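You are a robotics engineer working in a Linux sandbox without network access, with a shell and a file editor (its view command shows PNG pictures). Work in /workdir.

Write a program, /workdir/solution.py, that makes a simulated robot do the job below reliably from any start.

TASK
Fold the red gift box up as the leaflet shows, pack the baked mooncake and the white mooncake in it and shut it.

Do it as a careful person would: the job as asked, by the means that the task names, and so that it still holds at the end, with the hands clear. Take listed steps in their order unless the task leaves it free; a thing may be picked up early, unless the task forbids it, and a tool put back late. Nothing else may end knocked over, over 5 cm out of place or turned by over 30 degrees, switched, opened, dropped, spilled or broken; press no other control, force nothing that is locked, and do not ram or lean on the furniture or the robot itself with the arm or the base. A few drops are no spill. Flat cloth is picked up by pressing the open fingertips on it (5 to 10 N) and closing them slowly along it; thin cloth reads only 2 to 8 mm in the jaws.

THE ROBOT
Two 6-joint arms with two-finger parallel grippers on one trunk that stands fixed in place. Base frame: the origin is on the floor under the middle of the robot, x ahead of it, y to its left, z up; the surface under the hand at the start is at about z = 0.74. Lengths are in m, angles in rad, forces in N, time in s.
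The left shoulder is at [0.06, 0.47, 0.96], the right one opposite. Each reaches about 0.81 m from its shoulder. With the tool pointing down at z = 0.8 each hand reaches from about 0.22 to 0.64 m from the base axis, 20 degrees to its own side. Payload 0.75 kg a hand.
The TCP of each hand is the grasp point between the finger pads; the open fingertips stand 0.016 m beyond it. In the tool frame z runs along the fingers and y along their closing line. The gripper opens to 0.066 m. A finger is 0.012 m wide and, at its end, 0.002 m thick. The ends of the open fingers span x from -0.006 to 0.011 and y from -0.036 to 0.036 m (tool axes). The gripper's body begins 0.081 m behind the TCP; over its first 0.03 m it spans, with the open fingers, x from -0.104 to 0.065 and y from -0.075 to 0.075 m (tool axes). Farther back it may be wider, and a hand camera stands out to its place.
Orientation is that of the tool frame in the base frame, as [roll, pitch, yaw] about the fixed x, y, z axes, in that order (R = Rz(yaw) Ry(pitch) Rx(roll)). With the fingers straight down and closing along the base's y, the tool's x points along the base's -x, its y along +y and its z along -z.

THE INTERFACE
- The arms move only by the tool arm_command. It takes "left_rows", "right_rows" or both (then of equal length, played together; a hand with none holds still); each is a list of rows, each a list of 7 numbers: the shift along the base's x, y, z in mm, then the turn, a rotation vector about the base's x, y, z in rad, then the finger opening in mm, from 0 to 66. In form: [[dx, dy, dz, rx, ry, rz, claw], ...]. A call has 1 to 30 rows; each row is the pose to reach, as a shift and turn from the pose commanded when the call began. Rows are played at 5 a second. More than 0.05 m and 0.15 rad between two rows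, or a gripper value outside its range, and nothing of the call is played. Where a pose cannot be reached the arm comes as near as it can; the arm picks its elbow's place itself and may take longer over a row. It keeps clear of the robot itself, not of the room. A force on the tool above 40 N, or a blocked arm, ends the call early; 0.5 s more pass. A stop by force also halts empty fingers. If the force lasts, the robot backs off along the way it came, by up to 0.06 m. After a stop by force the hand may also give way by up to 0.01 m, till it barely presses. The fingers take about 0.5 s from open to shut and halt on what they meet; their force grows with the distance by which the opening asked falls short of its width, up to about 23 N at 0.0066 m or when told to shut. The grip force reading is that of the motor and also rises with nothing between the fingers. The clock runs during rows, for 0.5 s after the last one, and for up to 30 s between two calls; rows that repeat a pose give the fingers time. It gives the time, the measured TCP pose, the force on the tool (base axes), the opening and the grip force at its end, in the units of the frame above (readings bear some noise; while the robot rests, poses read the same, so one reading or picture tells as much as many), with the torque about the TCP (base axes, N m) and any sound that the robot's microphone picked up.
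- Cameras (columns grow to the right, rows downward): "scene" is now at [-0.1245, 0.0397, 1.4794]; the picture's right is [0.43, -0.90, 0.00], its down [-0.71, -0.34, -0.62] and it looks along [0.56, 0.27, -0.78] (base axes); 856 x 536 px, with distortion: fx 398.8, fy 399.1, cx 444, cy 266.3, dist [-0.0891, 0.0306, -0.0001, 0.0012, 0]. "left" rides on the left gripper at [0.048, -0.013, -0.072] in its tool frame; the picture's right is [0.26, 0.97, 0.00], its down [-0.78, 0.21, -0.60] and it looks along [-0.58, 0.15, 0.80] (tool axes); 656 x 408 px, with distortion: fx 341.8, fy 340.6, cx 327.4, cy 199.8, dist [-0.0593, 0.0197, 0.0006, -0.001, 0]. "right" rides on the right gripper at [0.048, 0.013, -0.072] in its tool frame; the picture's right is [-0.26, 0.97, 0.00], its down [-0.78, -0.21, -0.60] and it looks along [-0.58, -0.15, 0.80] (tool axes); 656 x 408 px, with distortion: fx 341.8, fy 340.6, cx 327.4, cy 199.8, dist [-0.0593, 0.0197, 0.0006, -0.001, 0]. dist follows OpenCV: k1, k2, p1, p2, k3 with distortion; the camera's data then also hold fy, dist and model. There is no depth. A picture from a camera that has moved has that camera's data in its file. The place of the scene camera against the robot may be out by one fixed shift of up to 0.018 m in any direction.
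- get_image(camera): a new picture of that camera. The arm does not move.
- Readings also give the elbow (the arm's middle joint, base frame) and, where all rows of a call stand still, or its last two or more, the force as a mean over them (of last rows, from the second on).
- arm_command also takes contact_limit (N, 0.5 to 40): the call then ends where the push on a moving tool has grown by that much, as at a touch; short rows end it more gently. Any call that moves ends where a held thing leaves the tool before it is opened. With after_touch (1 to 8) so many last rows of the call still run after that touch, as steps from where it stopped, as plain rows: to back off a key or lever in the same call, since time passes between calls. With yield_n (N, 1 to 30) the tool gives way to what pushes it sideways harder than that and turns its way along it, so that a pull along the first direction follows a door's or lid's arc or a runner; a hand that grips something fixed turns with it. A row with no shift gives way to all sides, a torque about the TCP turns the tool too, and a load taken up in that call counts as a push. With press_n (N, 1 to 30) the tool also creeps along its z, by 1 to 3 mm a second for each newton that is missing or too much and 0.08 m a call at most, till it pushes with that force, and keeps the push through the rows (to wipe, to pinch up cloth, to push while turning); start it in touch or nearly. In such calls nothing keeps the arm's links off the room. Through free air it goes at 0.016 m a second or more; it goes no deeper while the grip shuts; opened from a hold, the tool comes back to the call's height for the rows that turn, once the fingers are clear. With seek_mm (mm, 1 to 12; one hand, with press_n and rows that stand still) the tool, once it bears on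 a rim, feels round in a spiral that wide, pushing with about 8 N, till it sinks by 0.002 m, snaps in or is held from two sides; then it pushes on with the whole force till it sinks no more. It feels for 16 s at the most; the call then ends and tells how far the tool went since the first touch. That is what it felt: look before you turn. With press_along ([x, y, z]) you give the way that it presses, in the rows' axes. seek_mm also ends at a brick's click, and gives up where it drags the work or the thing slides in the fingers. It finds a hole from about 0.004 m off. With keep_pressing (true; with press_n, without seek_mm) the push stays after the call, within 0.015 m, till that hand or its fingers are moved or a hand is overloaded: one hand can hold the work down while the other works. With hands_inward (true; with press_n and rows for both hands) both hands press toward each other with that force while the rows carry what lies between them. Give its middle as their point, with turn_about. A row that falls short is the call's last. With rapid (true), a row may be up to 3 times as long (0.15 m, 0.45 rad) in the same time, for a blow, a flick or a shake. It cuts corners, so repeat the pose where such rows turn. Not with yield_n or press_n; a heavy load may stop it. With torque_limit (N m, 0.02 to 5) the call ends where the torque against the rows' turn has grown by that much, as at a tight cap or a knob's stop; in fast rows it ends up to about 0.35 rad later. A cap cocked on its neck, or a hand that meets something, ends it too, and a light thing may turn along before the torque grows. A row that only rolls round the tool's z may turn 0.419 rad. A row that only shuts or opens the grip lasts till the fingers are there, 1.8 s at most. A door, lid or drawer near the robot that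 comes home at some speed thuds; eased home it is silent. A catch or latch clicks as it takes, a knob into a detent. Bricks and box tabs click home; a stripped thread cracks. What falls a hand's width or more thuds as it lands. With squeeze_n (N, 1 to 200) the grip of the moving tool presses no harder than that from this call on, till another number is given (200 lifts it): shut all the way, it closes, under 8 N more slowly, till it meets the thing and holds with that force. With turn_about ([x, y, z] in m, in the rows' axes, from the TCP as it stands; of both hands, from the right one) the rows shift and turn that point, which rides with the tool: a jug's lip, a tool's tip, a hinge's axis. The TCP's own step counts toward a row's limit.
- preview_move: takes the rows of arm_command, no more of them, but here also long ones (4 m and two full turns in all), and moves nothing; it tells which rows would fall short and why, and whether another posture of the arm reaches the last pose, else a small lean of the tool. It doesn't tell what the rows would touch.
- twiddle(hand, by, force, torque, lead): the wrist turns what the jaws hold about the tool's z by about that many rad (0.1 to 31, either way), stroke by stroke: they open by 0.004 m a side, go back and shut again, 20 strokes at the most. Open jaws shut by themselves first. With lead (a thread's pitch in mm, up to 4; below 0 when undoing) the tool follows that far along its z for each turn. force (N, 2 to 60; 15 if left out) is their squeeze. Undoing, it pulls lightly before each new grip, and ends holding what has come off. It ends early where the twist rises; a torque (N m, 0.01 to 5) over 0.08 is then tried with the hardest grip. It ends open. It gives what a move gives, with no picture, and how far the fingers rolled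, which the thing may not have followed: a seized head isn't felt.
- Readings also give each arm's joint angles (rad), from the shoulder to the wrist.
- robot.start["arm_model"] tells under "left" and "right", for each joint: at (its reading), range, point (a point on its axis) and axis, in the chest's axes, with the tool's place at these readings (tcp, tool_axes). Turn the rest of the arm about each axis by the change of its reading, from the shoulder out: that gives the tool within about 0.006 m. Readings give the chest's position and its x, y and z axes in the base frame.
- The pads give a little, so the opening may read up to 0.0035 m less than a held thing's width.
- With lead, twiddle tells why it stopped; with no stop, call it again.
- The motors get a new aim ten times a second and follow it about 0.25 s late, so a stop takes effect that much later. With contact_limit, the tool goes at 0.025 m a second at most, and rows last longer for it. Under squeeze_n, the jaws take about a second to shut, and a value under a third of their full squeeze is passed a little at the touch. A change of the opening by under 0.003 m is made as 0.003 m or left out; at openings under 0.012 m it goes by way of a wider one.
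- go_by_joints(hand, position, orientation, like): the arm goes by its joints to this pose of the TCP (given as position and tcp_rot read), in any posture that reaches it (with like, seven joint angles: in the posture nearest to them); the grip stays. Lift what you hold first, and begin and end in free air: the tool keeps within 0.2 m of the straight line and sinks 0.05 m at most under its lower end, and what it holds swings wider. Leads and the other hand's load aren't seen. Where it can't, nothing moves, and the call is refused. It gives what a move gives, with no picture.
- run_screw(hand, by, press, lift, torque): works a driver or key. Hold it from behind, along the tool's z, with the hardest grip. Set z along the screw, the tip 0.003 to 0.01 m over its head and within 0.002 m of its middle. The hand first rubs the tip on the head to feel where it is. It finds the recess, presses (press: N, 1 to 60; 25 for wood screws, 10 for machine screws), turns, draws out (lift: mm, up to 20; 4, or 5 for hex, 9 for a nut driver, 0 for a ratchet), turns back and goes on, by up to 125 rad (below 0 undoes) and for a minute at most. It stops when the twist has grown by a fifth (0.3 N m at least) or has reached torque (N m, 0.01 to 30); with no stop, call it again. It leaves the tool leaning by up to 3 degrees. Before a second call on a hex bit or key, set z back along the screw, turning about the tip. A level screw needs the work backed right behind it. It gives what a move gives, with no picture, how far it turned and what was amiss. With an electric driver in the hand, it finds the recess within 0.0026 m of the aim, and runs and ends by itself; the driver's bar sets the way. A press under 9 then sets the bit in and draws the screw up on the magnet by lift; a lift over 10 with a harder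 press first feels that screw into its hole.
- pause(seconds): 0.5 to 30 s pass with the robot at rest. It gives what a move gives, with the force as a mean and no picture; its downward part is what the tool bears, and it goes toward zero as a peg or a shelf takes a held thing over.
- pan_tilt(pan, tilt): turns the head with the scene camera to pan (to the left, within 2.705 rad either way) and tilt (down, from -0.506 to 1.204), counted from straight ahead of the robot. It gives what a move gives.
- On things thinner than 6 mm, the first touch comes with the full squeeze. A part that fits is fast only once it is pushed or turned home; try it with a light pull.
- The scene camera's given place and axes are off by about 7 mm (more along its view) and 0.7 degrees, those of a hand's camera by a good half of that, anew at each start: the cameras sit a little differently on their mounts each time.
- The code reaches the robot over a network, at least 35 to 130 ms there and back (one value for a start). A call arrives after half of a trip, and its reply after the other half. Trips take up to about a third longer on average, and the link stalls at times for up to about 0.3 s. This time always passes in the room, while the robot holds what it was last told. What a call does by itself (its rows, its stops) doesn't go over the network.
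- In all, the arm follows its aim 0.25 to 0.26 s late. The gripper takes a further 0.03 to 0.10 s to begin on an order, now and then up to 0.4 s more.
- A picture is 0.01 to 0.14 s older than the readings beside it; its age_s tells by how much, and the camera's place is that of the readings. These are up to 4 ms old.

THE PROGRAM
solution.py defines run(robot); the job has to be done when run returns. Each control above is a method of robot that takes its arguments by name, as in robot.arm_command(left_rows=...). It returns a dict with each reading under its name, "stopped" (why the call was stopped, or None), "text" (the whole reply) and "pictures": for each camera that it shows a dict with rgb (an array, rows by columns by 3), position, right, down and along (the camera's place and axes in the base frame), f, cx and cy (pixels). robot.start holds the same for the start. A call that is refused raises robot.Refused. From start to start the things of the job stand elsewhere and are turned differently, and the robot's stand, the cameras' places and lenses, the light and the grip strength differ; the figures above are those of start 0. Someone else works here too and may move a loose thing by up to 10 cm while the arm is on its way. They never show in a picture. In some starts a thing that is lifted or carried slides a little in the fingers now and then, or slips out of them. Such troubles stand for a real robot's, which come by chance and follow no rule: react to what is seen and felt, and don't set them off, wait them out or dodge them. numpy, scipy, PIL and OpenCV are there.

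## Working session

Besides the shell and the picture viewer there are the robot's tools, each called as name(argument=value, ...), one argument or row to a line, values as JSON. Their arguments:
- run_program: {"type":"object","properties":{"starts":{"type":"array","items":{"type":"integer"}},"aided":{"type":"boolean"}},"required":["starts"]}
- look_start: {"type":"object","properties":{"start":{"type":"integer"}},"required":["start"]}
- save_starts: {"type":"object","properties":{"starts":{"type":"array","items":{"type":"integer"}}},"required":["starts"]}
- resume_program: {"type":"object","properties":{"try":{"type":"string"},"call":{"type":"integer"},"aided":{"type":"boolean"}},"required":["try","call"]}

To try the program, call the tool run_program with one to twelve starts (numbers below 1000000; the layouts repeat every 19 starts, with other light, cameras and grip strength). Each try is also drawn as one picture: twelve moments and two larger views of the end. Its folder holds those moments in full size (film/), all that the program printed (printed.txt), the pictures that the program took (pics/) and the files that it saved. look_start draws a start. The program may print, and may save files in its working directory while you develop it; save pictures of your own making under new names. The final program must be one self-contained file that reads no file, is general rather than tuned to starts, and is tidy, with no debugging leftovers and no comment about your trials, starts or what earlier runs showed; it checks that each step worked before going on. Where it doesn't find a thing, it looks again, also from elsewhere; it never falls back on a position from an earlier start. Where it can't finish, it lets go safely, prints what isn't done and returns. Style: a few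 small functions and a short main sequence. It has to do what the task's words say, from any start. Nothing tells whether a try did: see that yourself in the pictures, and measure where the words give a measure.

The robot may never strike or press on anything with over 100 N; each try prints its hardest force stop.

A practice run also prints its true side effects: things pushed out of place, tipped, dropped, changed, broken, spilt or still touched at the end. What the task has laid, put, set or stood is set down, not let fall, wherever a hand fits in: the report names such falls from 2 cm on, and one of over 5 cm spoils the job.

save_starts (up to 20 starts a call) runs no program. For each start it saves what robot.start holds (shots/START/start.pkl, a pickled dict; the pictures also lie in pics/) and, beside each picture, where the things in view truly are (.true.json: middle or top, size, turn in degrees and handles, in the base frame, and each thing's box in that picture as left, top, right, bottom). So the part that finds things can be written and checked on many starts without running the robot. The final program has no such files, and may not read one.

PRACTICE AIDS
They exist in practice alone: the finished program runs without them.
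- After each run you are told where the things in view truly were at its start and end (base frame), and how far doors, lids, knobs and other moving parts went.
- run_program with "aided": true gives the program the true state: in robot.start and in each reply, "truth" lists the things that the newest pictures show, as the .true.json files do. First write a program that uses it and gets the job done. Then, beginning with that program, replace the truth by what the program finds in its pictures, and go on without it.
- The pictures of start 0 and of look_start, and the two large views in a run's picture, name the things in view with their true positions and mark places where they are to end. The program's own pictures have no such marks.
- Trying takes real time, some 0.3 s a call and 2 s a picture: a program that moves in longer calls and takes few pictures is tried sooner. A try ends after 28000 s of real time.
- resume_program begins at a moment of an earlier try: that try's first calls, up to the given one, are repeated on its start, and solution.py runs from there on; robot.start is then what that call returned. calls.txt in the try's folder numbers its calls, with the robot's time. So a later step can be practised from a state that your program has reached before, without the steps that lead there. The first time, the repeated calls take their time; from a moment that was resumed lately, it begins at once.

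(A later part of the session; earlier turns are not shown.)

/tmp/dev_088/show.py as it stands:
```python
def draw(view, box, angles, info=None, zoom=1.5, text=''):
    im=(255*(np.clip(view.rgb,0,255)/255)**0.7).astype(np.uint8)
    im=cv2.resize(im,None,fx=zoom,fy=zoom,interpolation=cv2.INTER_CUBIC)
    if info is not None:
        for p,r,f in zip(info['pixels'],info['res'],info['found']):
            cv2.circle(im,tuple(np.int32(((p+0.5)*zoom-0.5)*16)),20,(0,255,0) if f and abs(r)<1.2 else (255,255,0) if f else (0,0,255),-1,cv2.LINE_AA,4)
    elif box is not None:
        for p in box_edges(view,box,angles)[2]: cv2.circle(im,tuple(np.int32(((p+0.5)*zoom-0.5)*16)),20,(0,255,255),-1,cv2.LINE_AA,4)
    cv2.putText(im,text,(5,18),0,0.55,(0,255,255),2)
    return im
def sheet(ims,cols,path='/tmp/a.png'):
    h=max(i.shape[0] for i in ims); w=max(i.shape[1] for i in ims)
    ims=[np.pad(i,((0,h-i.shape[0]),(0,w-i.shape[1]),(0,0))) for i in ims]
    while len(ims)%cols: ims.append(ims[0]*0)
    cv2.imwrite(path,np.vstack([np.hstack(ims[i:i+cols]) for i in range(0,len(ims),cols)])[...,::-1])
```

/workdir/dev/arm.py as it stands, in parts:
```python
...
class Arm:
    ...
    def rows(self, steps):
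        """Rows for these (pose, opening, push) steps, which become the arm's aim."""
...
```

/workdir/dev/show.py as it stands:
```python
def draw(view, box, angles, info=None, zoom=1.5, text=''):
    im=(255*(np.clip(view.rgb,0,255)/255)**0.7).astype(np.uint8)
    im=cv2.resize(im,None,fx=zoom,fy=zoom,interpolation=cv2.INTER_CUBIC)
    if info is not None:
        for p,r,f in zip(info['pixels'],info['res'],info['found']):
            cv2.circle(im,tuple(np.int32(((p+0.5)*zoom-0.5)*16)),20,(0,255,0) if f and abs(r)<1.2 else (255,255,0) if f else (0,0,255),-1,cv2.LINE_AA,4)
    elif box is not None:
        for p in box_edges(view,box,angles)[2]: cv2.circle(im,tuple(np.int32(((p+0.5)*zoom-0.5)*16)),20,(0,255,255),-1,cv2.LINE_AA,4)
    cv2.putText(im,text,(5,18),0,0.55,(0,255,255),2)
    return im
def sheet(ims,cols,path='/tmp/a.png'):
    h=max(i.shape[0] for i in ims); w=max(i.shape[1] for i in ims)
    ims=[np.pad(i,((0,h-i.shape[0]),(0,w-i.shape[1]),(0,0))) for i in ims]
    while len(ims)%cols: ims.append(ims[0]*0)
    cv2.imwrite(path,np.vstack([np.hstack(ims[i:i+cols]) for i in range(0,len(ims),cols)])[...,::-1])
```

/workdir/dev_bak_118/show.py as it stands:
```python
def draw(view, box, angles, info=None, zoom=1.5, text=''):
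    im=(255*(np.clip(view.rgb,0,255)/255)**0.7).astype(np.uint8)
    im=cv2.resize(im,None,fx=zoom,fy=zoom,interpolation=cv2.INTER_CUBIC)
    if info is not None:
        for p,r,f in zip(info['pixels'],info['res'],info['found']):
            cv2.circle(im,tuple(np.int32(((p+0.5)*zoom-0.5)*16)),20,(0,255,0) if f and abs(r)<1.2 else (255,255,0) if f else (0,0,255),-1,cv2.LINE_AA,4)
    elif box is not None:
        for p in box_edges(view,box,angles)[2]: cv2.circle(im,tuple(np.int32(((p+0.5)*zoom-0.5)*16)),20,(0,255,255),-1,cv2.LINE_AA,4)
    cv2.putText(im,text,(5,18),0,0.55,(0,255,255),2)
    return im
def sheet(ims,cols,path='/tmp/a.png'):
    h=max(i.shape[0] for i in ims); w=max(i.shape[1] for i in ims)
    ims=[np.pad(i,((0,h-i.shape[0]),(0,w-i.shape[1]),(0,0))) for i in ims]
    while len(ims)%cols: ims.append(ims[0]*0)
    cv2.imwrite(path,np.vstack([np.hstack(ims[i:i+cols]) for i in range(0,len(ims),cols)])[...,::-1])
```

View /workdir/runs/118_start106/film.png

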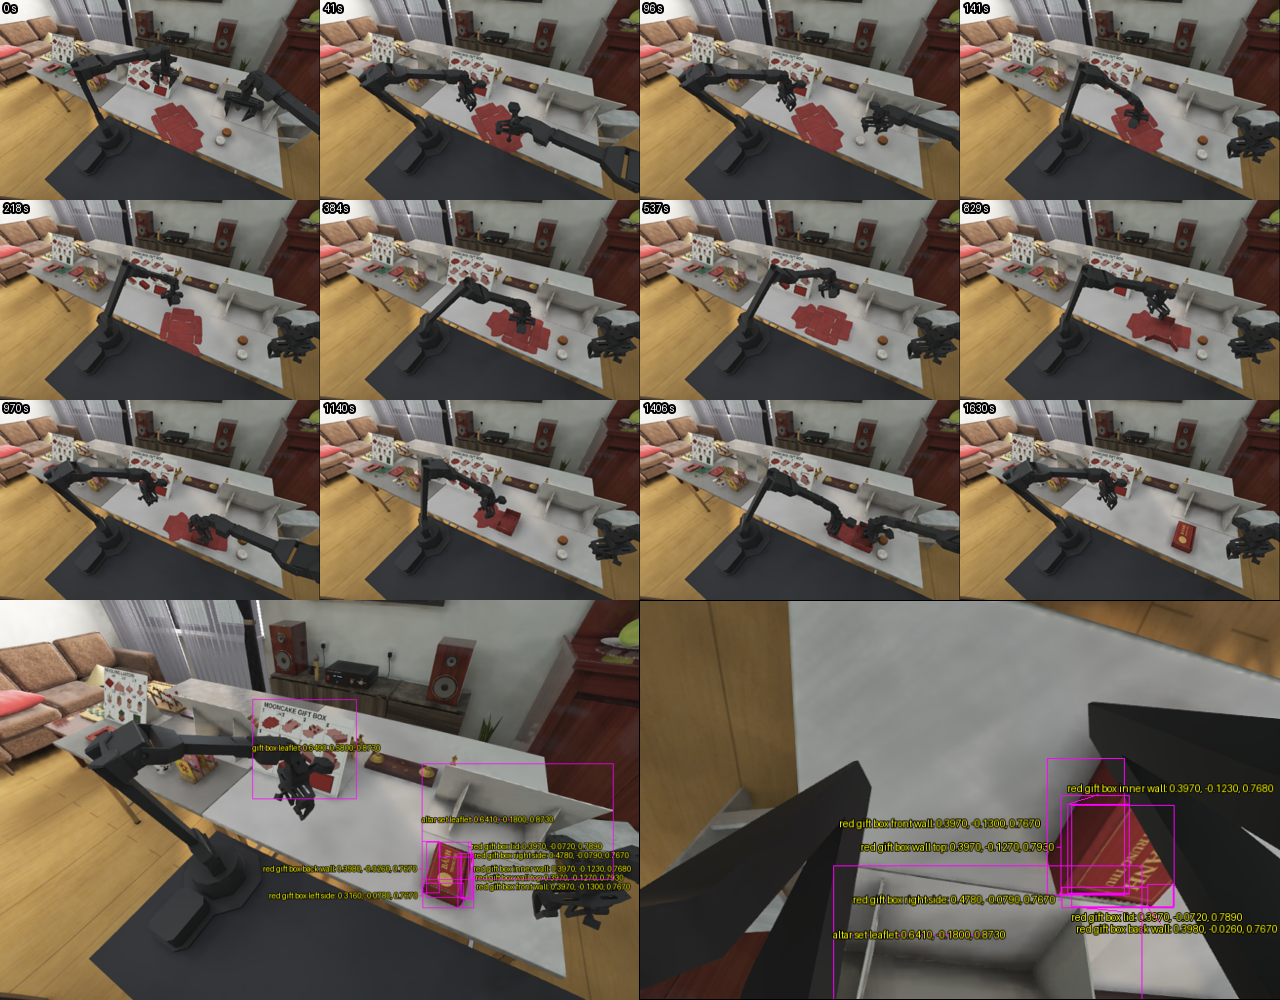

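```bash
cd /workdir; for d in runs/117_start*; do echo $d; sed -n '/^== 10/,/^== 11/p' $d/log.txt | grep -E '^ (seat|shut|tilt|open|press)' | tail -3 | cut -c1-200;  done | head -60; head -5 runs/118_start106/calls.txt | cut -c1-300; grep -n "def fine" -A10 dev/dbg.py dev/show.py
```

```text
runs/117_start100
 tilt -7 8.4 front=90.4 top=79.8 inner=100.6 fear+=89.9 fear-=89.9 side+=90.5 side-=91.3 tab [-45.27, 1.61] 2
 open front=89.5 top=79.6 inner=99.5 fear+=89.6 fear-=89.6 side+=90.5 side-=91.3 tab [-44.09, 1.75]
 press front=89.5 top=88.0 inner=91.2 fear+=89.6 fear-=89.6 side+=90.5 side-=91.3 tab [-44.07, 0.76] 2
runs/117_start101
 tilt -7 8.6 front=89.8 top=74.8 inner=105.5 fear+=89.6 fear-=89.6 side+=90.5 side-=90.5 tab [-45.31, 2.26] 0
 open front=89.6 top=76.1 inner=102.9 fear+=89.6 fear-=89.6 side+=90.5 side-=90.5 tab [-44.09, 2.14]
 press front=89.5 top=81.3 inner=97.8 fear+=89.6 fear-=89.6 side+=90.5 side-=90.5 tab [-44.06, 1.55] 2
runs/117_start90
 tilt -7 8.7 front=90.4 top=79.6 inner=100.8 fear+=89.9 fear-=89.9 side+=90.9 side-=91.0 tab [-45.27, 1.63] 2
 open front=89.5 top=79.5 inner=99.6 fear+=89.6 fear-=89.6 side+=90.9 side-=91.0 tab [-44.1, 1.76]
 press front=89.4 top=90.3 inner=88.9 fear+=89.6 fear-=89.6 side+=90.9 side-=91.0 tab [-44.06, 0.5] 2
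runs/117_start91
 tilt -7 8.4 front=89.7 top=77.2 inner=103.2 fear+=89.6 fear-=89.6 side+=90.6 side-=90.6 tab [-45.34, 1.99] 0
 open front=89.6 top=77.4 inner=101.6 fear+=89.6 fear-=89.6 side+=90.6 side-=90.6 tab [-44.06, 1.99]
 press front=89.5 top=80.5 inner=98.6 fear+=89.6 fear-=89.6 side+=90.6 side-=90.6 tab [-44.07, 1.64] 2
runs/117_start92
 tilt -7 8.3 front=90.4 top=79.9 inner=100.6 fear+=89.9 fear-=89.9 side+=90.6 side-=90.6 tab [-45.36, 1.6] 2
 open front=89.5 top=79.7 inner=99.4 fear+=89.6 fear-=89.6 side+=90.6 side-=90.6 tab [-44.09, 1.74]
 press front=89.6 top=92.9 inner=86.3 fear+=89.6 fear-=89.6 side+=90.5 side-=90.6 tab [-44.07, 0.16] 2
runs/117_start93
 tilt -7 8.3 front=90.4 top=80.1 inner=100.4 fear+=89.9 fear-=89.9 side+=90.2 side-=90.2 tab [-45.36, 1.58] 2
 open front=89.5 top=79.8 inner=99.3 fear+=89.6 fear-=89.6 side+=90.2 side-=90.2 tab [-44.09, 1.73]
 press front=89.5 top=91.7 inner=87.5 fear+=89.6 fear-=89.6 side+=90.2 side-=90.2 tab [-44.06, 0.32] 2
runs/117_start94
 tilt -7 8.6 front=90.4 top=80.0 inner=100.4 fear+=89.9 fear-=89.9 side+=90.6 side-=90.5 tab [-45.27, 1.59] 2
 open front=89.5 top=79.8 inner=99.2 fear+=89.6 fear-=89.6 side+=90.6 side-=90.5 tab [-44.0, 1.73]
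 press front=89.5 top=88.2 inner=91.0 fear+=89.6 fear-=89.6 side+=90.6 side-=90.5 tab [-44.07, 0.73] 2
runs/117_start95
 tilt -7 8.3 front=90.4 top=79.6 inner=100.8 fear+=89.9 fear-=89.9 side+=90.5 side-=90.6 tab [-45.27, 1.63] 2
 open front=89.5 top=79.5 inner=99.6 fear+=89.6 fear-=89.6 side+=90.5 side-=90.5 tab [-44.1, 1.76]
 press front=89.5 top=91.5 inner=87.7 fear+=89.6 fear-=89.6 side+=90.5 side-=90.5 tab [-44.06, 0.34] 2
runs/117_start96
 tilt -7 8.4 front=90.4 top=79.5 inner=100.9 fear+=89.9 fear-=89.9 side+=90.6 side-=90.6 tab [-45.28, 1.65] 2
 open front=89.5 top=79.4 inner=99.6 fear+=89.6 fear-=89.6 side+=90.6 side-=90.6 tab [-44.01, 1.78]
 press front=89.5 top=90.5 inner=88.7 fear+=89.6 fear-=89.6 side+=90.6 side-=90.6 tab [-44.06, 0.46] 2
runs/117_start97
 tilt -7 8.4 front=90.4 top=80.2 inner=100.3 fear+=89.9 fear-=89.9 side+=90.5 side-=90.3 tab [-45.35, 1.57] 2
 open front=89.5 top=80.0 inner=99.1 fear+=89.6 fear-=89.6 side+=90.5 side-=90.3 tab [-44.09, 1.7]
 press front=89.5 top=88.6 inner=90.6 fear+=89.6 fear-=89.6 side+=90.5 side-=90.3 tab [-44.07, 0.69] 2
runs/117_start98
 tilt -7 8.5 front=90.4 top=80.4 inner=100.0 fear+=89.9 fear-=89.9 side+=90.5 side-=90.5 tab [-45.26, 1.54] 2
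 open front=89.5 top=80.2 inner=98.9 fear+=89.6 fear-=89.6 side+=90.5 side-=90.5 tab [-44.08, 1.68]
 press front=89.5 top=86.3 inner=92.9 fear+=89.6 fear-=89.6 side+=90.5 side-=90.5 tab [-44.08, 0.96] 2
runs/117_start99
 tilt -7 8.3 front=90.4 top=80.3 inner=100.2 fear+=89.9 fear-=89.9 side+=90.4 side-=90.3 tab [-45.35, 1.55] 2
 open front=89.5 top=80.0 inner=99.1 fear+=89.6 fear-=89.6 side+=90.4 side-=90.3 tab [-44.09, 1.7]
 press front=89.5 top=85.7 inner=93.5 fear+=89.6 fear-=89.6 side+=90.4 side-=90.3 tab [-44.09, 1.03] 2
1 1.6 s go_by_joints
2 3.7 s go_by_joints
3 3.8 s get_image
4 8.0 s arm_command
5 8.1 s get_image
dev/dbg.py:50:def fine(o,names=('front','top','inner','fear+','fear-','side+','side-')):
dev/dbg.py-51-    a=truth(o)[0]; s=' '.join(f'{k}={a[k]:.1f}' for k in names if k in a)
dev/dbg.py-52-    if all(k in a for k in ('front','top','inner')): s+=' tab %s'%apply(fold(a)['inner'],(45,-161.8,CARD/2))[1:].round(2).tolist()
dev/dbg.py-53-    return s
dev/dbg.py-54-def CAKE_TRUTH(o,name):
dev/dbg.py-55-    return next((np.array(x['centre'])*1000 for x in o.get('truth') or [] if x['name']==name+' mooncake'),None)
dev/dbg.py-56-FIRST,LAST,STATE=0,99,None
dev/dbg.py-57-def BEGIN(w):
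dev/dbg.py-58-    return (load(w.robot,STATE),FIRST) if STATE else (w,0)
dev/dbg.py-59-def MARK(w,i):
dev/dbg.py-60-    save(w,f'w{i}.pkl'); t=w.robot.pause(seconds=0.5+i/100)['time_s']
```

```bash
cd /workdir; for d in runs/117_start*; do echo -n "$d: "; sed -n '/^== 11/,$p' $d/log.txt | grep -oE '(^== [0-9]+|\btop=[0-9]+)' | uniq | tr '\n' ' ' | cut -c1-300; echo; done; grep -n "def tstr" -A14 dev/dbg.py dev/show.py
```

```text
runs/117_start100: == 11 == 12 == 13 == 14 top=87 == 15 top=86 == 16 top=86 == 17 == 18 == 19 == 20 

runs/117_start101: == 11 top=81 == 12 top=81 == 13 top=81 == 14 top=81 == 15 top=81 == 16 top=81 == 17 top=81 == 18 top=81 == 19 top=81 == 20 top=81 

runs/117_start90: == 11 == 12 == 13 == 14 top=89 == 15 == 16 == 17 == 18 == 19 == 20 

runs/117_start91: == 11 top=80 == 12 top=80 == 13 top=80 == 14 top=80 == 15 top=80 == 16 top=80 == 17 top=81 == 18 top=81 == 19 top=81 == 20 top=81 

runs/117_start92: == 11 == 12 == 13 == 14 top=92 == 15 == 16 == 17 == 18 == 19 == 20 

runs/117_start93: == 11 == 12 == 13 == 14 == 15 == 16 == 17 == 18 == 19 == 20 

runs/117_start94: == 11 == 12 == 13 == 14 top=88 == 15 == 16 == 17 == 18 == 19 == 20 

runs/117_start95: == 11 == 12 == 13 == 14 == 15 == 16 == 17 == 18 == 19 == 20 

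runs/117_start96: == 11 == 12 == 13 == 14 == 15 == 16 == 17 == 18 == 19 == 20 

runs/117_start97: == 11 == 12 == 13 == 14 == 15 == 16 == 17 == 18 == 19 == 20 

runs/117_start98: == 11 == 12 == 13 == 14 == 15 == 16 == 17 == 18 == 19 == 20 

runs/117_start99: == 11 == 12 == 13 == 14 top=85 == 15 == 16 == 17 == 18 == 19 == 20 

dev/dbg.py:10:def tstr(o):
dev/dbg.py-11-    a,b=truth(o)
dev/dbg.py-12-    return astr(a)+(f" box {np.array(b['centre'])*1000} {b['yaw']:.0f} t{b['tilt']}" if b else '')
dev/dbg.py-13-NPIC=[0]; SKIM=[]
dev/dbg.py-14-def DEBUG(w,arm,view,box,fit,spread=None,unsure=()):
dev/dbg.py-15-    NPIC[0]+=1
dev/dbg.py-16-    pickle.dump((view.picture,box,spread,dict(w.angles),dict(w.doubt),unsure,truth(arm.reply)[0]),open(f'look{NPIC[0]:03d}.pkl','wb'))
dev/dbg.py-17-    if fit is None: print('look',NPIC[0],'none mis %.2f'%w.misfit); return
dev/dbg.py-18-    if fit.share<0.75 or w.misfit>0.04: print('look',NPIC[0],arm.side[0],'n',fit.count,'share %.2f mis %.2f'%(fit.share,w.misfit),'step',fit.step[:3],np.degrees(fit.step[3:]),astr(fit.angles))
dev/dbg.py-19-    cv2.imwrite(f'look{NPIC[0]:03d}.jpg',draw(view,fit.box,fit.angles,fit.info,1,str(NPIC[0]))[...,::-1])
dev/dbg.py-20-def tip(side,gap): return np.array([3.7,side*gap/2,16.3])
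dev/dbg.py-21-def rep(w,arm,tag='',s=1):
dev/dbg.py-22-    B=inv(w.box()); T=B@arm.pose(); A=B@arm.aim
dev/dbg.py-23-    print(tag,arm.side[0],'tip',apply(T,tip(s,arm.opening)),'err',T[:3,3]-A[:3,3],'gap %.0f'%arm.opening,'F',np.array(arm.reply[arm.side+'_wrist_force']),'|',tstr(arm.reply))
dev/dbg.py-24-def save(w,name='w.pkl'):
```

```bash
cd /workdir; cat > /tmp/last.py <<'E'
import sys,glob,cv2,numpy as np
run=sys.argv[1]; rows=[]
for d in sorted(glob.glob(f'runs/{run}_start*')):
    fs=[f for f in sorted(glob.glob(d+'/pics/*.png')) if 'scene' not in f][-6:]
    ims=[cv2.resize(cv2.imread(f),(262,163),interpolation=cv2.INTER_AREA) for f in fs]
    cv2.putText(ims[0],d.split('start')[1],(4,18),0,0.6,(0,255,255),2)
    rows.append(np.hstack(ims))
cv2.imwrite('/tmp/a.png',np.vstack(rows))
E
python3 /tmp/last.py 118
```

```text
(no output)
```

View /tmp/a.png

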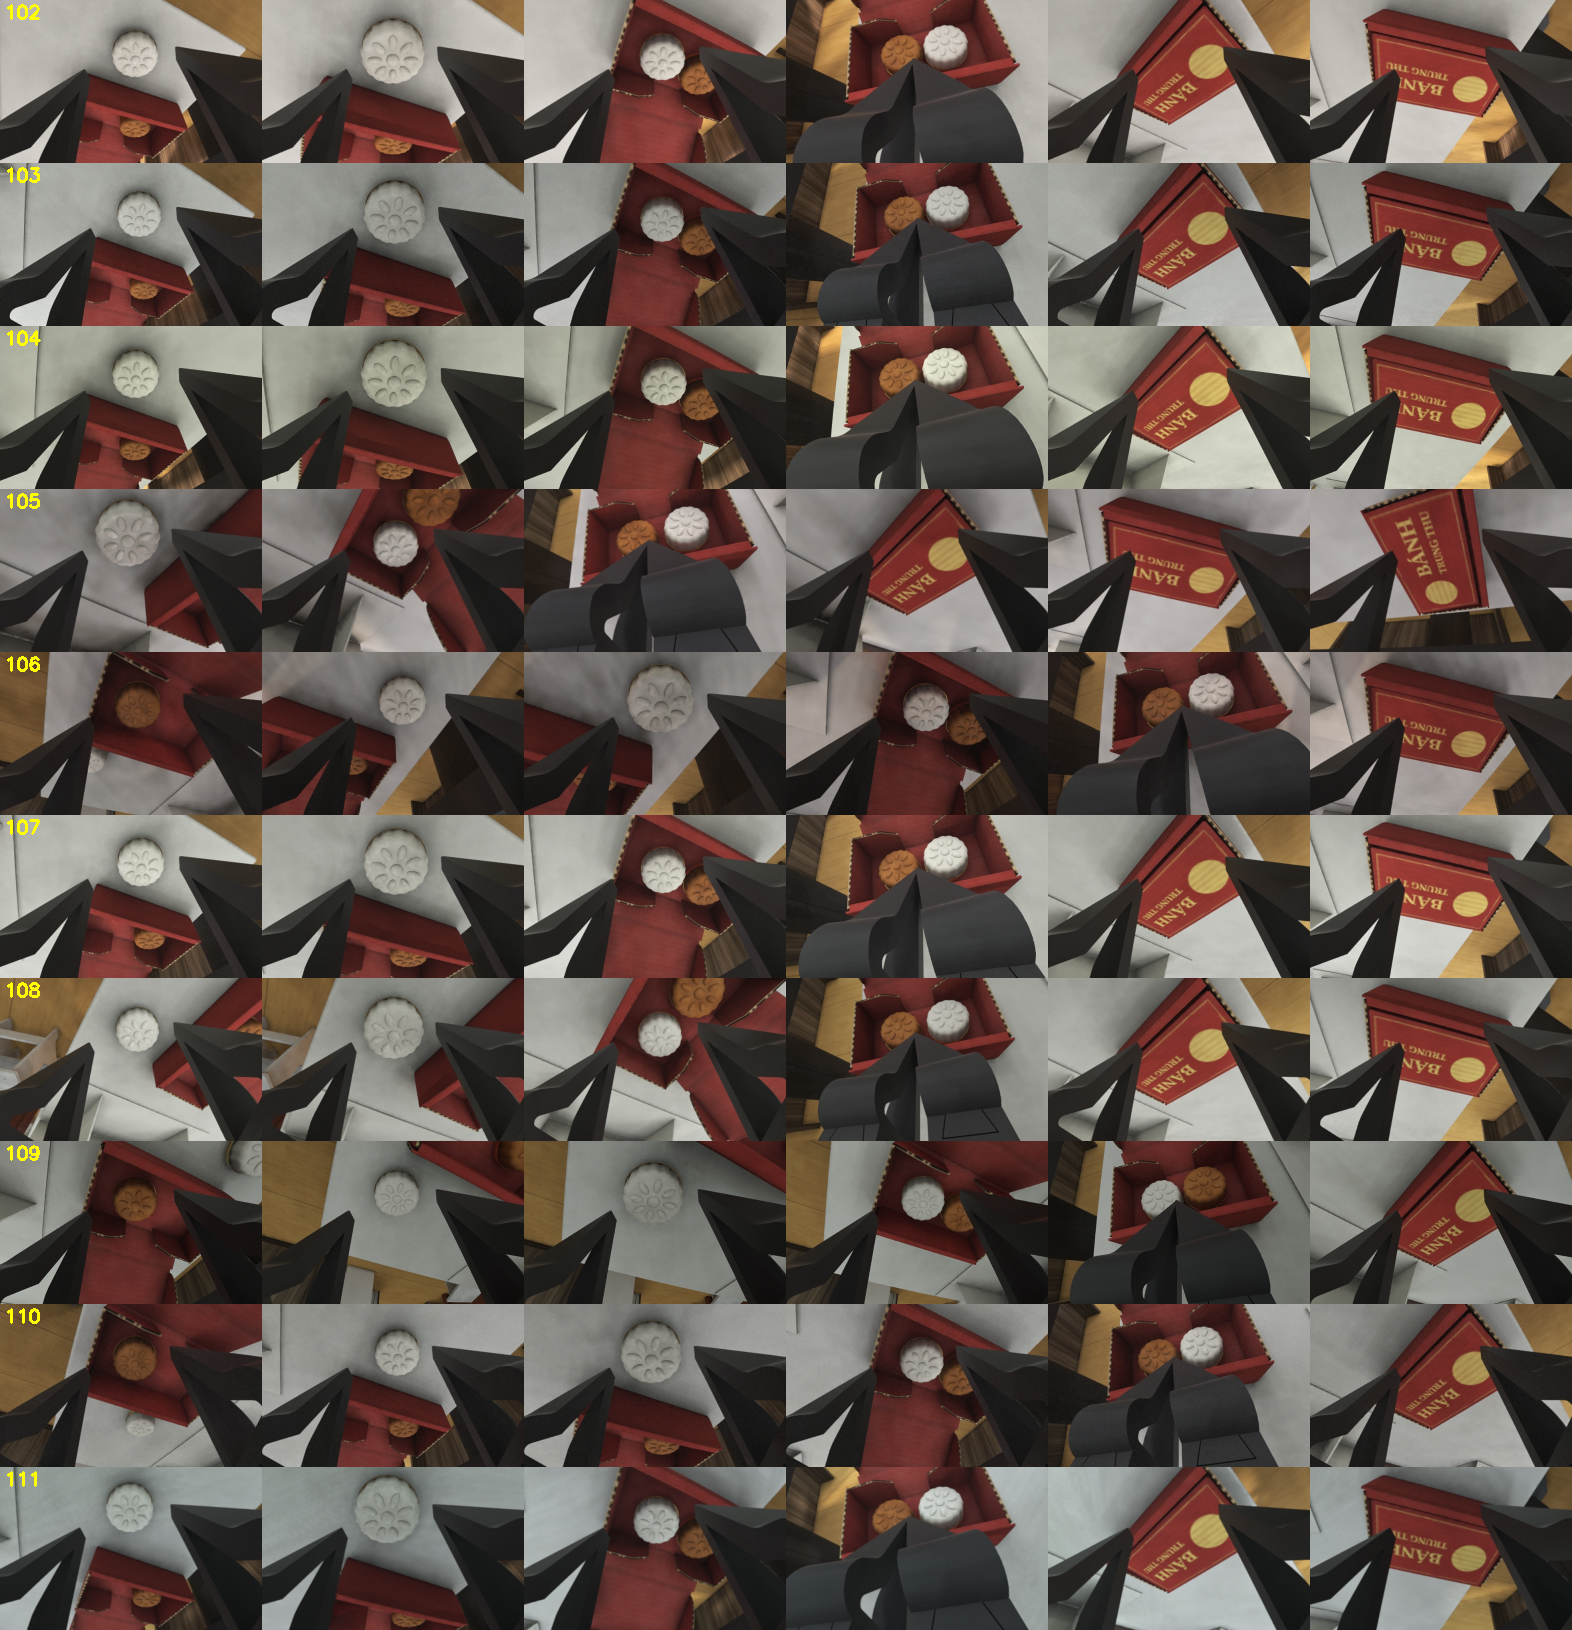

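```bash
cd /workdir; for i in 102 103 104 105 106 107 108 109 110 111; do echo "$i: $(ls runs/118_start$i/pics | grep 'scene.png' | tr '\n' ' ') total $(ls runs/118_start$i/pics | grep -c '.png')"; done; grep -v -E ' s (arm_command|get_image|go_by_joints|pause|preview_move)$' runs/118_start106/calls.txt | head; grep -v -E ' s (arm_command|get_image|go_by_joints|pause|preview_move)$' runs/118_start103/calls.txt | head; sed -n '/    def survey/,/^    def [a-z_]*(/p' dev/world.py; sed -n '/^def find_cake/,/^def /p' dev/cakes.py
```

```text
102: 000_scene.png 003_scene.png  total 140
103: 000_scene.png 003_scene.png 005_scene.png 007_scene.png 009_scene.png  total 140
104: 000_scene.png 003_scene.png 066_scene.png  total 151
105: 000_scene.png 003_scene.png  total 142
106: 000_scene.png 003_scene.png 624_scene.png  total 154
107: 000_scene.png 003_scene.png  total 133
108: 000_scene.png 003_scene.png 062_scene.png  total 154
109: 000_scene.png 003_scene.png  total 140
110: 000_scene.png 003_scene.png  total 145
111: 000_scene.png 003_scene.png  total 125
4 7.5 s pan_tilt
6 11.7 s pan_tilt
8 15.9 s pan_tilt
    def survey(self, measure):
        """Find the box and the loose cakes anew with the scene camera; then measure the box with the nearer hand."""
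        fits, cakes = [], {name: None for name in CAKES if name not in self.packed}
        flat = max(self.angles.values()) < 25
        yaws = wrapped(self.place[2] + np.radians(np.arange(-180, 180, 4) if flat else np.arange(-60, 61, 4)))
        shapes = [self.angles] + [{**self.angles, **lid} for lid in (SPRUNG, SHUT) if 'lid' in self.handled]
        for view in self.scenes():
            fits.append(search_box(view, shapes, yaws, Arm.MIDDLE[:2] if flat else self.place[:2]))
            found = max(fits, key=lambda fit: fit.score)
            cakes = {name: search_cake(view, name == 'baked', Arm.MIDDLE * (1, 0, 1), 450) if cake is None else cake
                     for name, cake in cakes.items()}
            if found.score > (0.7 if flat else 0.6) and all(cake is not None for cake in cakes.values()):
                break
        self.cakes = {name: cake for name, cake in cakes.items() if cake is not None}
        print('survey %.2f'%found.score,np.array(found.place),astr(found.angles),cakes)  #D
        if found.score > (0.35 if flat else 0.45):
            self.place[:], self.angles = found.place, found.angles
        elif flat:
            raise Trouble('cannot find the box')
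        self.loosen(18, 4)
        rough = self.box()[:3, 3]
        measure(self.left if self.place[1] > 0 else self.right)
        shift = self.box()[:3, 3] - rough
        if np.linalg.norm(shift) < 70 and flat:
            self.scene_shift += shift
            self.cakes = {name: cake + shift for name, cake in self.cakes.items()}

    def card(self, changed=()):
def find_cake(world, name):
    """Where a cake stands; if that is not known, the hands' cameras search the box and the table."""
    for spot in [world.box()[:3, 3]] + [np.array([world.edge + 140, y, TABLE]) for y in range(-160, 440, 140)]:
        if name not in world.cakes:
            arm = world.left if spot[1] > 0 else world.right
            world.park(arm.other)
            with suppress(Trouble):
                world.cakes[name] = look_at_cake(world, arm, name, None, spot)
    if name not in world.cakes:
        raise Trouble(f'cannot find the {name} cake')
    return world.cakes[name]


def reach_for_cake(world, name, goals, hows, room):
```

```bash
cd /workdir; cat > /tmp/around.py <<'E'
import sys,glob,cv2,numpy as np,os
rows=[]
for a in sys.argv[1:]:
    d,n=a.split(':'); n=int(n)
    fs=sorted(glob.glob(f'runs/{d}/pics/*.png'))
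    i=[int(os.path.basename(f)[:3]) for f in fs].index(n)
    ims=[]
    for f in fs[i-4:i+1]:
        im=cv2.resize(cv2.imread(f),(328,204),interpolation=cv2.INTER_AREA); cv2.putText(im,d[-3:]+' '+os.path.basename(f),(4,18),0,0.55,(0,255,255),2); ims.append(im)
    rows.append(np.hstack(ims))
cv2.imwrite('/tmp/a.png',np.vstack(rows))
E
python3 /tmp/around.py 118_start104:66 118_start108:62 118_start106:624; sed -n '44,67p' runs/118_start104/calls.txt | tr '\n' ';'; echo; sed -n '42,63p' runs/118_start108/calls.txt | tr '\n' ';'; echo; sed -n '598,625p' runs/118_start106/calls.txt | tr '\n' ';'
```

```text
44 85.3 s arm_command;45 86.2 s arm_command;46 87.0 s arm_command;47 87.9 s arm_command;48 90.7 s arm_command;49 91.6 s go_by_joints;50 96.7 s arm_command;51 97.6 s go_by_joints;52 98.4 s go_by_joints;53 98.5 s get_image;54 103.0 s arm_command;55 103.1 s get_image;56 106.6 s arm_command;57 111.4 s arm_command;58 111.5 s get_image;59 112.5 s arm_command;60 113.6 s arm_command;61 114.5 s arm_command;62 115.4 s arm_command;63 116.2 s arm_command;64 117.0 s arm_command;65 117.1 s get_image;66 118.8 s arm_command;67 120.7 s arm_command;
42 75.5 s arm_command;43 76.2 s arm_command;44 77.0 s arm_command;45 79.8 s arm_command;46 80.6 s go_by_joints;47 85.1 s arm_command;48 86.0 s go_by_joints;49 86.8 s go_by_joints;50 86.9 s get_image;51 91.2 s arm_command;52 91.3 s get_image;53 96.0 s arm_command;54 100.5 s arm_command;55 100.6 s get_image;56 101.6 s arm_command;57 102.6 s arm_command;58 103.4 s arm_command;59 104.2 s arm_command;60 105.0 s arm_command;61 105.8 s arm_command;62 105.9 s get_image;63 107.3 s arm_command;
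598 1263.9 s arm_command;599 1265.2 s arm_command;600 1271.4 s arm_command;601 1275.4 s arm_command;602 1275.5 s get_image;603 1282.8 s arm_command;604 1288.3 s arm_command;605 1288.4 s get_image;606 1290.4 s arm_command;607 1291.2 s arm_command;608 1292.0 s arm_command;609 1292.8 s arm_command;610 1293.6 s arm_command;611 1296.6 s arm_command;612 1297.8 s arm_command;613 1300.7 s arm_command;614 1300.8 s get_image;615 1309.9 s arm_command;616 1314.4 s arm_command;617 1314.5 s get_image;618 1317.1 s arm_command;619 1319.9 s arm_command;620 1320.0 s get_image;621 1321.5 s arm_command;622 1322.3 s arm_command;623 1323.1 s arm_command;624 1323.9 s arm_command;625 1324.7 s arm_command;
```

View /tmp/a.png

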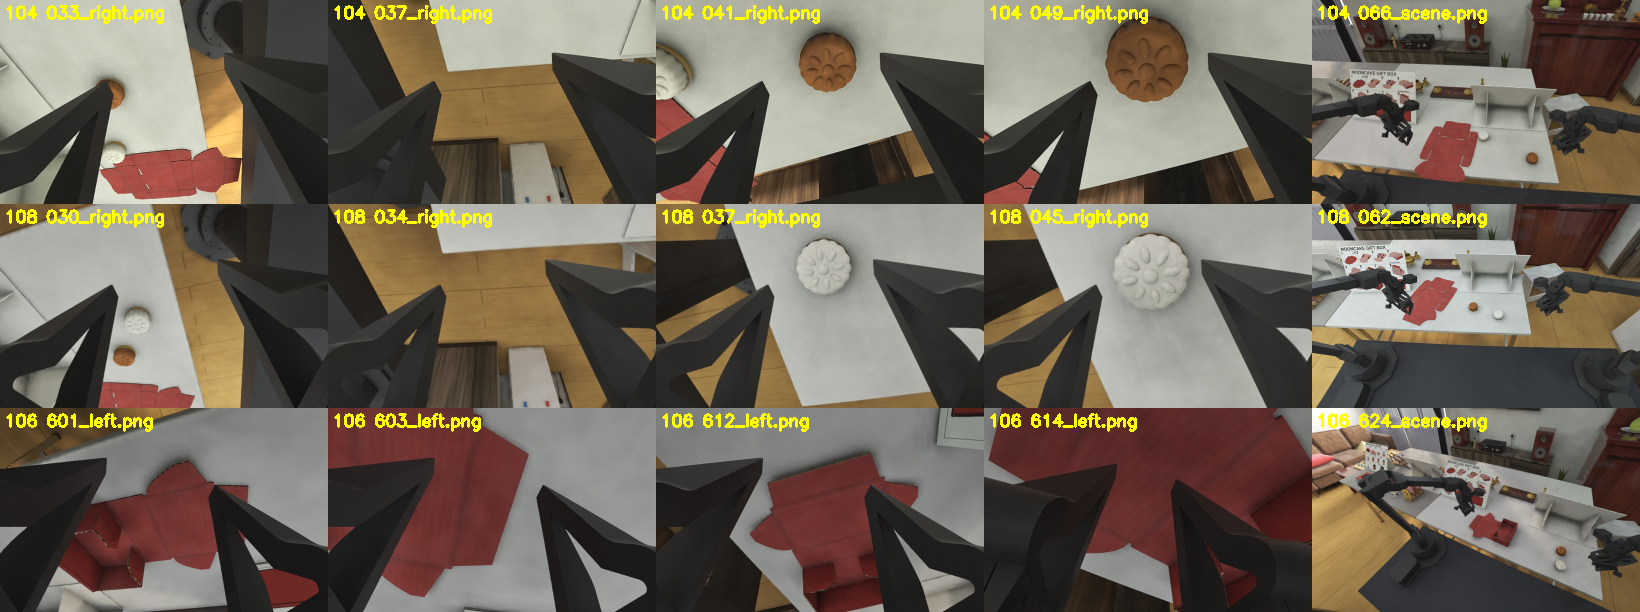

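```bash
cd /workdir; cat dev/callno.sh; dev/callno.sh runs/117_start91 10; dev/callno.sh runs/117_start101 10; sed -n '/^== 10/,/^== 11/p' runs/117_start91/log.txt | cut -c1-200; sed -n '/^class Arm/,$p' dev/arm.py | head -260; grep -n "def fingertip" -A6 dev/*.py
```

```text
#!/bin/bash
# callno.sh RUNDIR STEP : the call at which that step begins
d=/workdir/runs/$1; t=$(grep -E "^== $2 " $d/log.txt | sed 's/.* t=\([0-9]*\).*/\1/'); awk -v t=$t '$4=="pause" && ($2-t)^2<1.2 {print}' $d/calls.txt
== 10 lock_front t=849 cpu 135 wall 1064
  plan  | r cost 0.85 tilt 30 az -96 cam 174 | l cost 0.53 tilt 40 az 82 cam -98
look 84 l n 145 share 0.71 mis 0.02 step [ 1.1  1.1 -0.6] [ 0.1  0.  -0.2] bear+=93 bear-=92 fear+=93 fear-=92 front=41 side+=89 side-=82 top=11
 rolled front=90.6 top=98.4 inner=28.2 fear+=93.1 fear-=93.1 side+=90.6 side-=90.6 tab [-2.77, 20.02]
   STOP right stopped in row 6 (right hand): the held thing left the tool; the commanded pose is now the [array([411.2, 102.8, 751.1]), array([408.6,   9.1, 758.1])]
 seat front=88.7 top=96.6 inner=57.5 fear+=89.6 fear-=89.6 side+=90.6 side-=90.6 tab [-22.13, 5.58]
 shut 16.400000000000002 front=89.0 top=75.1 inner=95.5 fear+=89.6 fear-=89.6 side+=90.6 side-=90.6 tab [-36.53, 3.16]
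 tilt 6 13.6 front=89.5 top=70.4 inner=104.6 fear+=89.6 fear-=89.6 side+=90.6 side-=90.6 tab [-40.66, 3.03] 0
 tilt -6 8.4 front=89.9 top=72.6 inner=107.6 fear+=89.6 fear-=89.6 side+=90.6 side-=90.6 tab [-45.3, 2.49] 0
 tilt 4 8.6 front=89.8 top=73.4 inner=106.9 fear+=89.6 fear-=89.6 side+=90.5 side-=90.6 tab [-45.36, 2.42] 0
 tilt -7 8.4 front=89.7 top=77.2 inner=103.2 fear+=89.6 fear-=89.6 side+=90.6 side-=90.6 tab [-45.34, 1.99] 0
 open front=89.6 top=77.4 inner=101.6 fear+=89.6 fear-=89.6 side+=90.6 side-=90.6 tab [-44.06, 1.99]
 press front=89.5 top=80.5 inner=98.6 fear+=89.6 fear-=89.6 side+=90.6 side-=90.6 tab [-44.07, 1.64] 2
look 86 r n 149 share 0.74 mis 0.00 step [-2.5  4.   2.7] [-0.  -0.   0.2] 
== 11 lift_edge wing+ t=898 cpu 139 wall 1113
class Arm:
    """One arm, driven in true poses: its errors of reading, its sag and its friction are allowed for."""
    MIDDLE = np.array([400, 150, TABLE])

    def __init__(self, robot, side):
        self.robot, self.side = robot, side
        self.signs = np.array([-1, 1, 1, -1, 1, -1]) if side == 'left' else np.ones(6)
        self.error = np.zeros(12)          # of the six joints; shift and turn of the whole arm
        self.other = None                  # the other arm
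        self.laden = False                 # whether it carries a cake
        self.lost = True                   # whether the pose that the robot was last told is in doubt
        self.lens = View(robot.start['pictures'][side])
        self.clicks = 0                    # heard while it moved
        self.take(robot.start)
        self.mount, self.mount_seen = inv(self.lens.pose) @ self.read, False      # the tool in the camera's frame
        self.command, self.aim, self.gap = self.read, self.read, round(self.opening)
        self.lead, self.trim, self.push = np.zeros(6), np.zeros(3), np.zeros(3)

    def take(self, reply):
        self.read = frame(Rotation.from_euler('xyz', reply[self.side + '_tcp_rot']).as_matrix(),
                          np.array(reply[self.side + '_position']) * 1000)
        self.q = np.delete(reply[self.side + '_joint angles'], 2) * self.signs
        self.q[:3] = joints(self.side, self.read)[:3]
        self.opening = reply[self.side + '_finger_gap'] * 1000
        self.reply = reply

    def pose(self, error=None):
        error = self.error if error is None else error
        return nudge(self.MIDDLE, error[6:]) @ chain(self.side, self.q + error[:6])[0]

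    def motors(self, T):
        return joints(self.side, inv(nudge(self.MIDDLE, self.error[6:])) @ T) - self.error[:6]

    def view(self):
        """A new picture of this hand's camera, with the camera where it truly is."""
        view = View(self.robot.get_image(camera=self.side)['pictures'][self.side])
        mount = None if self.mount_seen else fit_fingers(view, self.mount, self.opening)
        if not self.mount_seen: print('mount',self.side,None if mount is None else (mount[:3,3]-self.mount[:3,3]))  #D
        if mount is not None:
            self.mount, self.mount_seen = mount, True
        view.pose = self.pose() @ inv(self.mount)
        return view

    def bend_elbow(self):
        """A straight arm may fold the wrong way; swinging the hand in against the wrist's stop bends it the right way."""
        for _ in range(4):
            if self.reply[self.side + '_joint angles'][3] < 0.3:
                _, points, axes = chain(self.side, self.q)
                rows = {self.side + '_rows': [[0, 0, 0, *map(float, 0.07 * i * axes[1]), 66] for i in range(1, 6)]}
                self.take(self.robot.arm_command(**rows, turn_about=((points[4] - self.read[:3, 3]) / 1000).tolist()))

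    def anchor(self, T):
        """Go there by the joints, which also makes the commanded pose known."""
        q = self.motors(T)
        command = chain(self.side, q - give(self.side, q, np.zeros(3)))[0]
        self.take(self.robot.go_by_joints(
            hand=self.side, position=(command[:3, 3] / 1000).tolist(), like=np.insert(q * self.signs, 2, 0).tolist(),
            orientation=Rotation.from_matrix(command[:3, :3]).as_euler('xyz').tolist()))
        self.command, self.aim, self.lead, self.push, self.lost = command, T, np.zeros(6), np.zeros(3), False
        if self.reply['stopped'] or apart(T, self.pose())[0] > 25:
            raise Trouble(f'the {self.side} arm does not get to its aim')

    def rows(self, steps):
        """Rows for these (pose, opening, push) steps, which become the arm's aim."""
        start, before, rows = self.command, self.motors(self.aim), []
        for self.aim, self.gap, self.push in steps:
            last, q = self.command, self.motors(frame(p=self.trim) @ self.aim)
            self.lead = np.clip(self.lead + 10 * wrapped(self.motors(self.aim) - before), -PLAY, PLAY)
            before = self.motors(self.aim)
            self.command = chain(self.side, q + self.lead - give(self.side, q, self.push))[0]
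            count = int(max(np.divide(apart(last, self.command), (48, 8.2)))) + 1
            for T in (between(self.side, last, self.command, (i + 1) / count) for i in range(count)):
                rows.append([*map(float, T[:3, 3] - start[:3, 3]), *map(float, rotvec(T[:3, :3] @ start[:3, :3].T)),
                             float(np.clip(self.gap, 0, 66))])
        return rows

    def steps(self, path, pace):
        """The waypoints (pose[, opening[, push]]) cut into steps of at most pace mm."""
        steps, (A, a, f) = [], (self.aim, self.gap, self.push)
        for B, b, g in ((*point, None, None)[:3] for point in path):
            b, g = a if b is None else b, np.zeros(3) if g is None else g
            turn = sum(apart(between(self.side, A, B, i / 4), between(self.side, A, B, (i + 1) / 4))[1] for i in range(4))
            count = int(max(apart(A, B)[0] + np.linalg.norm(g - f), turn * max(pace / 6.5, 1.2), abs(b - a) / 2) / pace) + 1
            steps += [(between(self.side, A, B, s), a + (b - a) * s, f + (g - f) * s) for s in np.arange(1, count + 1) / count]
            A, a, f = B, b, g
        return steps

    def halted(self):
        self.command, self.aim, self.lead, self.push, self.lost = self.read, self.pose(), np.zeros(6), np.zeros(3), True

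    def call(self, steps, beside, options):
        """One call with these steps, and those beside them for the other arm; gives why it stopped short, if it did."""
        rows = {arm.side + '_rows': arm.rows(own) for arm, own in ((self, steps), (self.other, beside)) if own}
        count = max(map(len, rows.values()))
        reply = self.robot.arm_command(**{key: own + own[-1:] * (count - len(own)) for key, own in rows.items()}, **options)
        why = reply['stopped'] or 'out of reach' * ('out of reach' in reply['text'])
        if why: print('   STOP',self.side,why[:90],[np.array(reply[s+'_position'])*1000 for s in ('left','right')])  #D
        self.clicks += str(reply.get('heard')).count('click')
        for arm in (self, self.other):
            arm.take(reply)
            if why:
                arm.halted()
        INJECT(self)  #D
        return why

    def play(self, steps, beside=None, **options):
        """Play these steps. Springy card that slips in the jaws stops a call; both hands then go on with the rest."""
        held = self.other.aim, self.other.gap, self.other.push
        for _ in range(len(steps) + 4):
            why = self.call(steps, beside, options)
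            if not why:
                return
            if 'left the tool' not in why:
                break
            if self.laden:
                self.laden = False
                raise Trouble('the cake has slipped from the fingers')
            done = min(int(re.search(r'row (\d+)', why + ' row 26')[1]), len(steps) - 1)
            steps, beside, options = steps[done:], (beside or [held] * len(steps))[done:], {}
        raise Trouble(f'the {self.side} arm stopped short: {why}')

    def follow(self, path, pace=8, **options):
        steps = self.steps(path, pace)
        for i in range(0, len(steps), 26):
            self.play(steps[i:i + 26], **options)

    def go(self, T=None, gap=None, push=None, pace=30, **options):
        self.follow([(self.aim if T is None else T, gap, push)], pace, **options)

    def rise(self, height, gap=None):
        self.go(frame(p=Z * height) @ self.aim, gap, pace=min(30, height / 2))

    def insist(self, direction, most):
        """Push harder along this direction, with at most so many N, until the hand has got to its aim."""
        for _ in range(5):
            miss = (self.aim[:3, 3] - self.pose()[:3, 3]) @ direction
            more = min(0.9 * miss, most - self.push @ direction)
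            if more < 1:
                break
            self.go(push=self.push + more * direction, pace=4)
        return miss

    def arrive(self):
        """In free air: make the commanded pose known again, if a stop has changed it."""
        if apart(self.aim, self.pose())[0] > 7 or self.lost: print('   arrive',self.side,(self.pose()-self.aim)[:3,3],self.trim,self.lost)  #D
        if self.lost or apart(self.aim, self.pose())[0] > 12:
            with suppress(self.robot.Refused):
                self.anchor(self.aim)

    def settle(self, within=0.7):
        """In free air: take out what is left between the aim and the pose."""
        for _ in range(4):
            aim, miss = self.aim, self.aim[:3, 3] - self.pose()[:3, 3]
            if not within < np.linalg.norm(miss) < 8:
                break
            self.trim = np.clip(self.trim + 0.4 * miss, -4, 4)
            self.aim = self.pose()
            self.go(aim)


def lean(azimuth, tilt, heading):
    """A hand whose closing line heads that way when upright, leaning back toward the azimuth (all in degrees)."""
    return rot(rot(Z, azimuth) @ Y, tilt) @ rot(Z, heading - 90) @ DOWN


def fingertip(R, point, finger=0, gap=0):
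    """The pose with this finger's tip (+1, -1; 0: between both) over the point and its lowest corner at that height."""
    corners = [(x, s * (gap / 2 + y), 0) for x in (-5, 5) for y in (0, 2) for s in ((finger,) if finger else (1, -1))]
    offset = R @ (TIP + Y * finger * gap / 2)
    offset[2] = ((TIP + corners) @ R[2]).min()
    return frame(R, point - offset)


def block(*spans):
    """Points on a grid that fills these (from, to) spans."""
    axes = [np.linspace(a, b, int(abs(b - a) / 16) + 2) for a, b in spans]
    return np.stack(np.meshgrid(*axes), -1).reshape(-1, 3)


BODY = np.vstack([block((-22, 22), (-75, 75), (-69, -100)), block((45, 65), (-25, 25), (-68, -100)),
                  block((-108, -22), (-22, 22), (-89, -124)), block((-30, 30), (-32, 32), (-115, -215))])
FINGER = np.array([(x, y, TIP[2] - d) for d in np.arange(0, 85, 6) for x in (-1.3 - 0.345 * d, 3.7, 8.75 + 0.2 * d)
                   for y in (0.09 * d, 2 + 0.46 * d)])


def hull(T, gap, pad=0):
    """Points on the hand; its body may be padded."""
    body = BODY + pad * np.sign(BODY - (0, 0, -100))
    return apply(T, np.vstack([body] + [(FINGER + Y * gap / 2) * (1, s, 1) for s in (1, -1)]))
dev/arm.py:252:def fingertip(R, point, finger=0, gap=0):
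dev/arm.py-253-    """The pose with this finger's tip (+1, -1; 0: between both) over the point and its lowest corner at that height."""
dev/arm.py-254-    corners = [(x, s * (gap / 2 + y), 0) for x in (-5, 5) for y in (0, 2) for s in ((finger,) if finger else (1, -1))]
dev/arm.py-255-    offset = R @ (TIP + Y * finger * gap / 2)
dev/arm.py-256-    offset[2] = ((TIP + corners) @ R[2]).min()
dev/arm.py-257-    return frame(R, point - offset)
dev/arm.py-258-grep: /workdir/runs/runs/117_start91/log.txt: No such file or directory
awk: fatal: cannot open file `/workdir/runs/runs/117_start91/calls.txt' for reading: No such file or directory
grep: /workdir/runs/runs/117_start101/log.txt: No such file or directory
awk: fatal: cannot open file `/workdir/runs/runs/117_start101/calls.txt' for reading: No such file or directory
```

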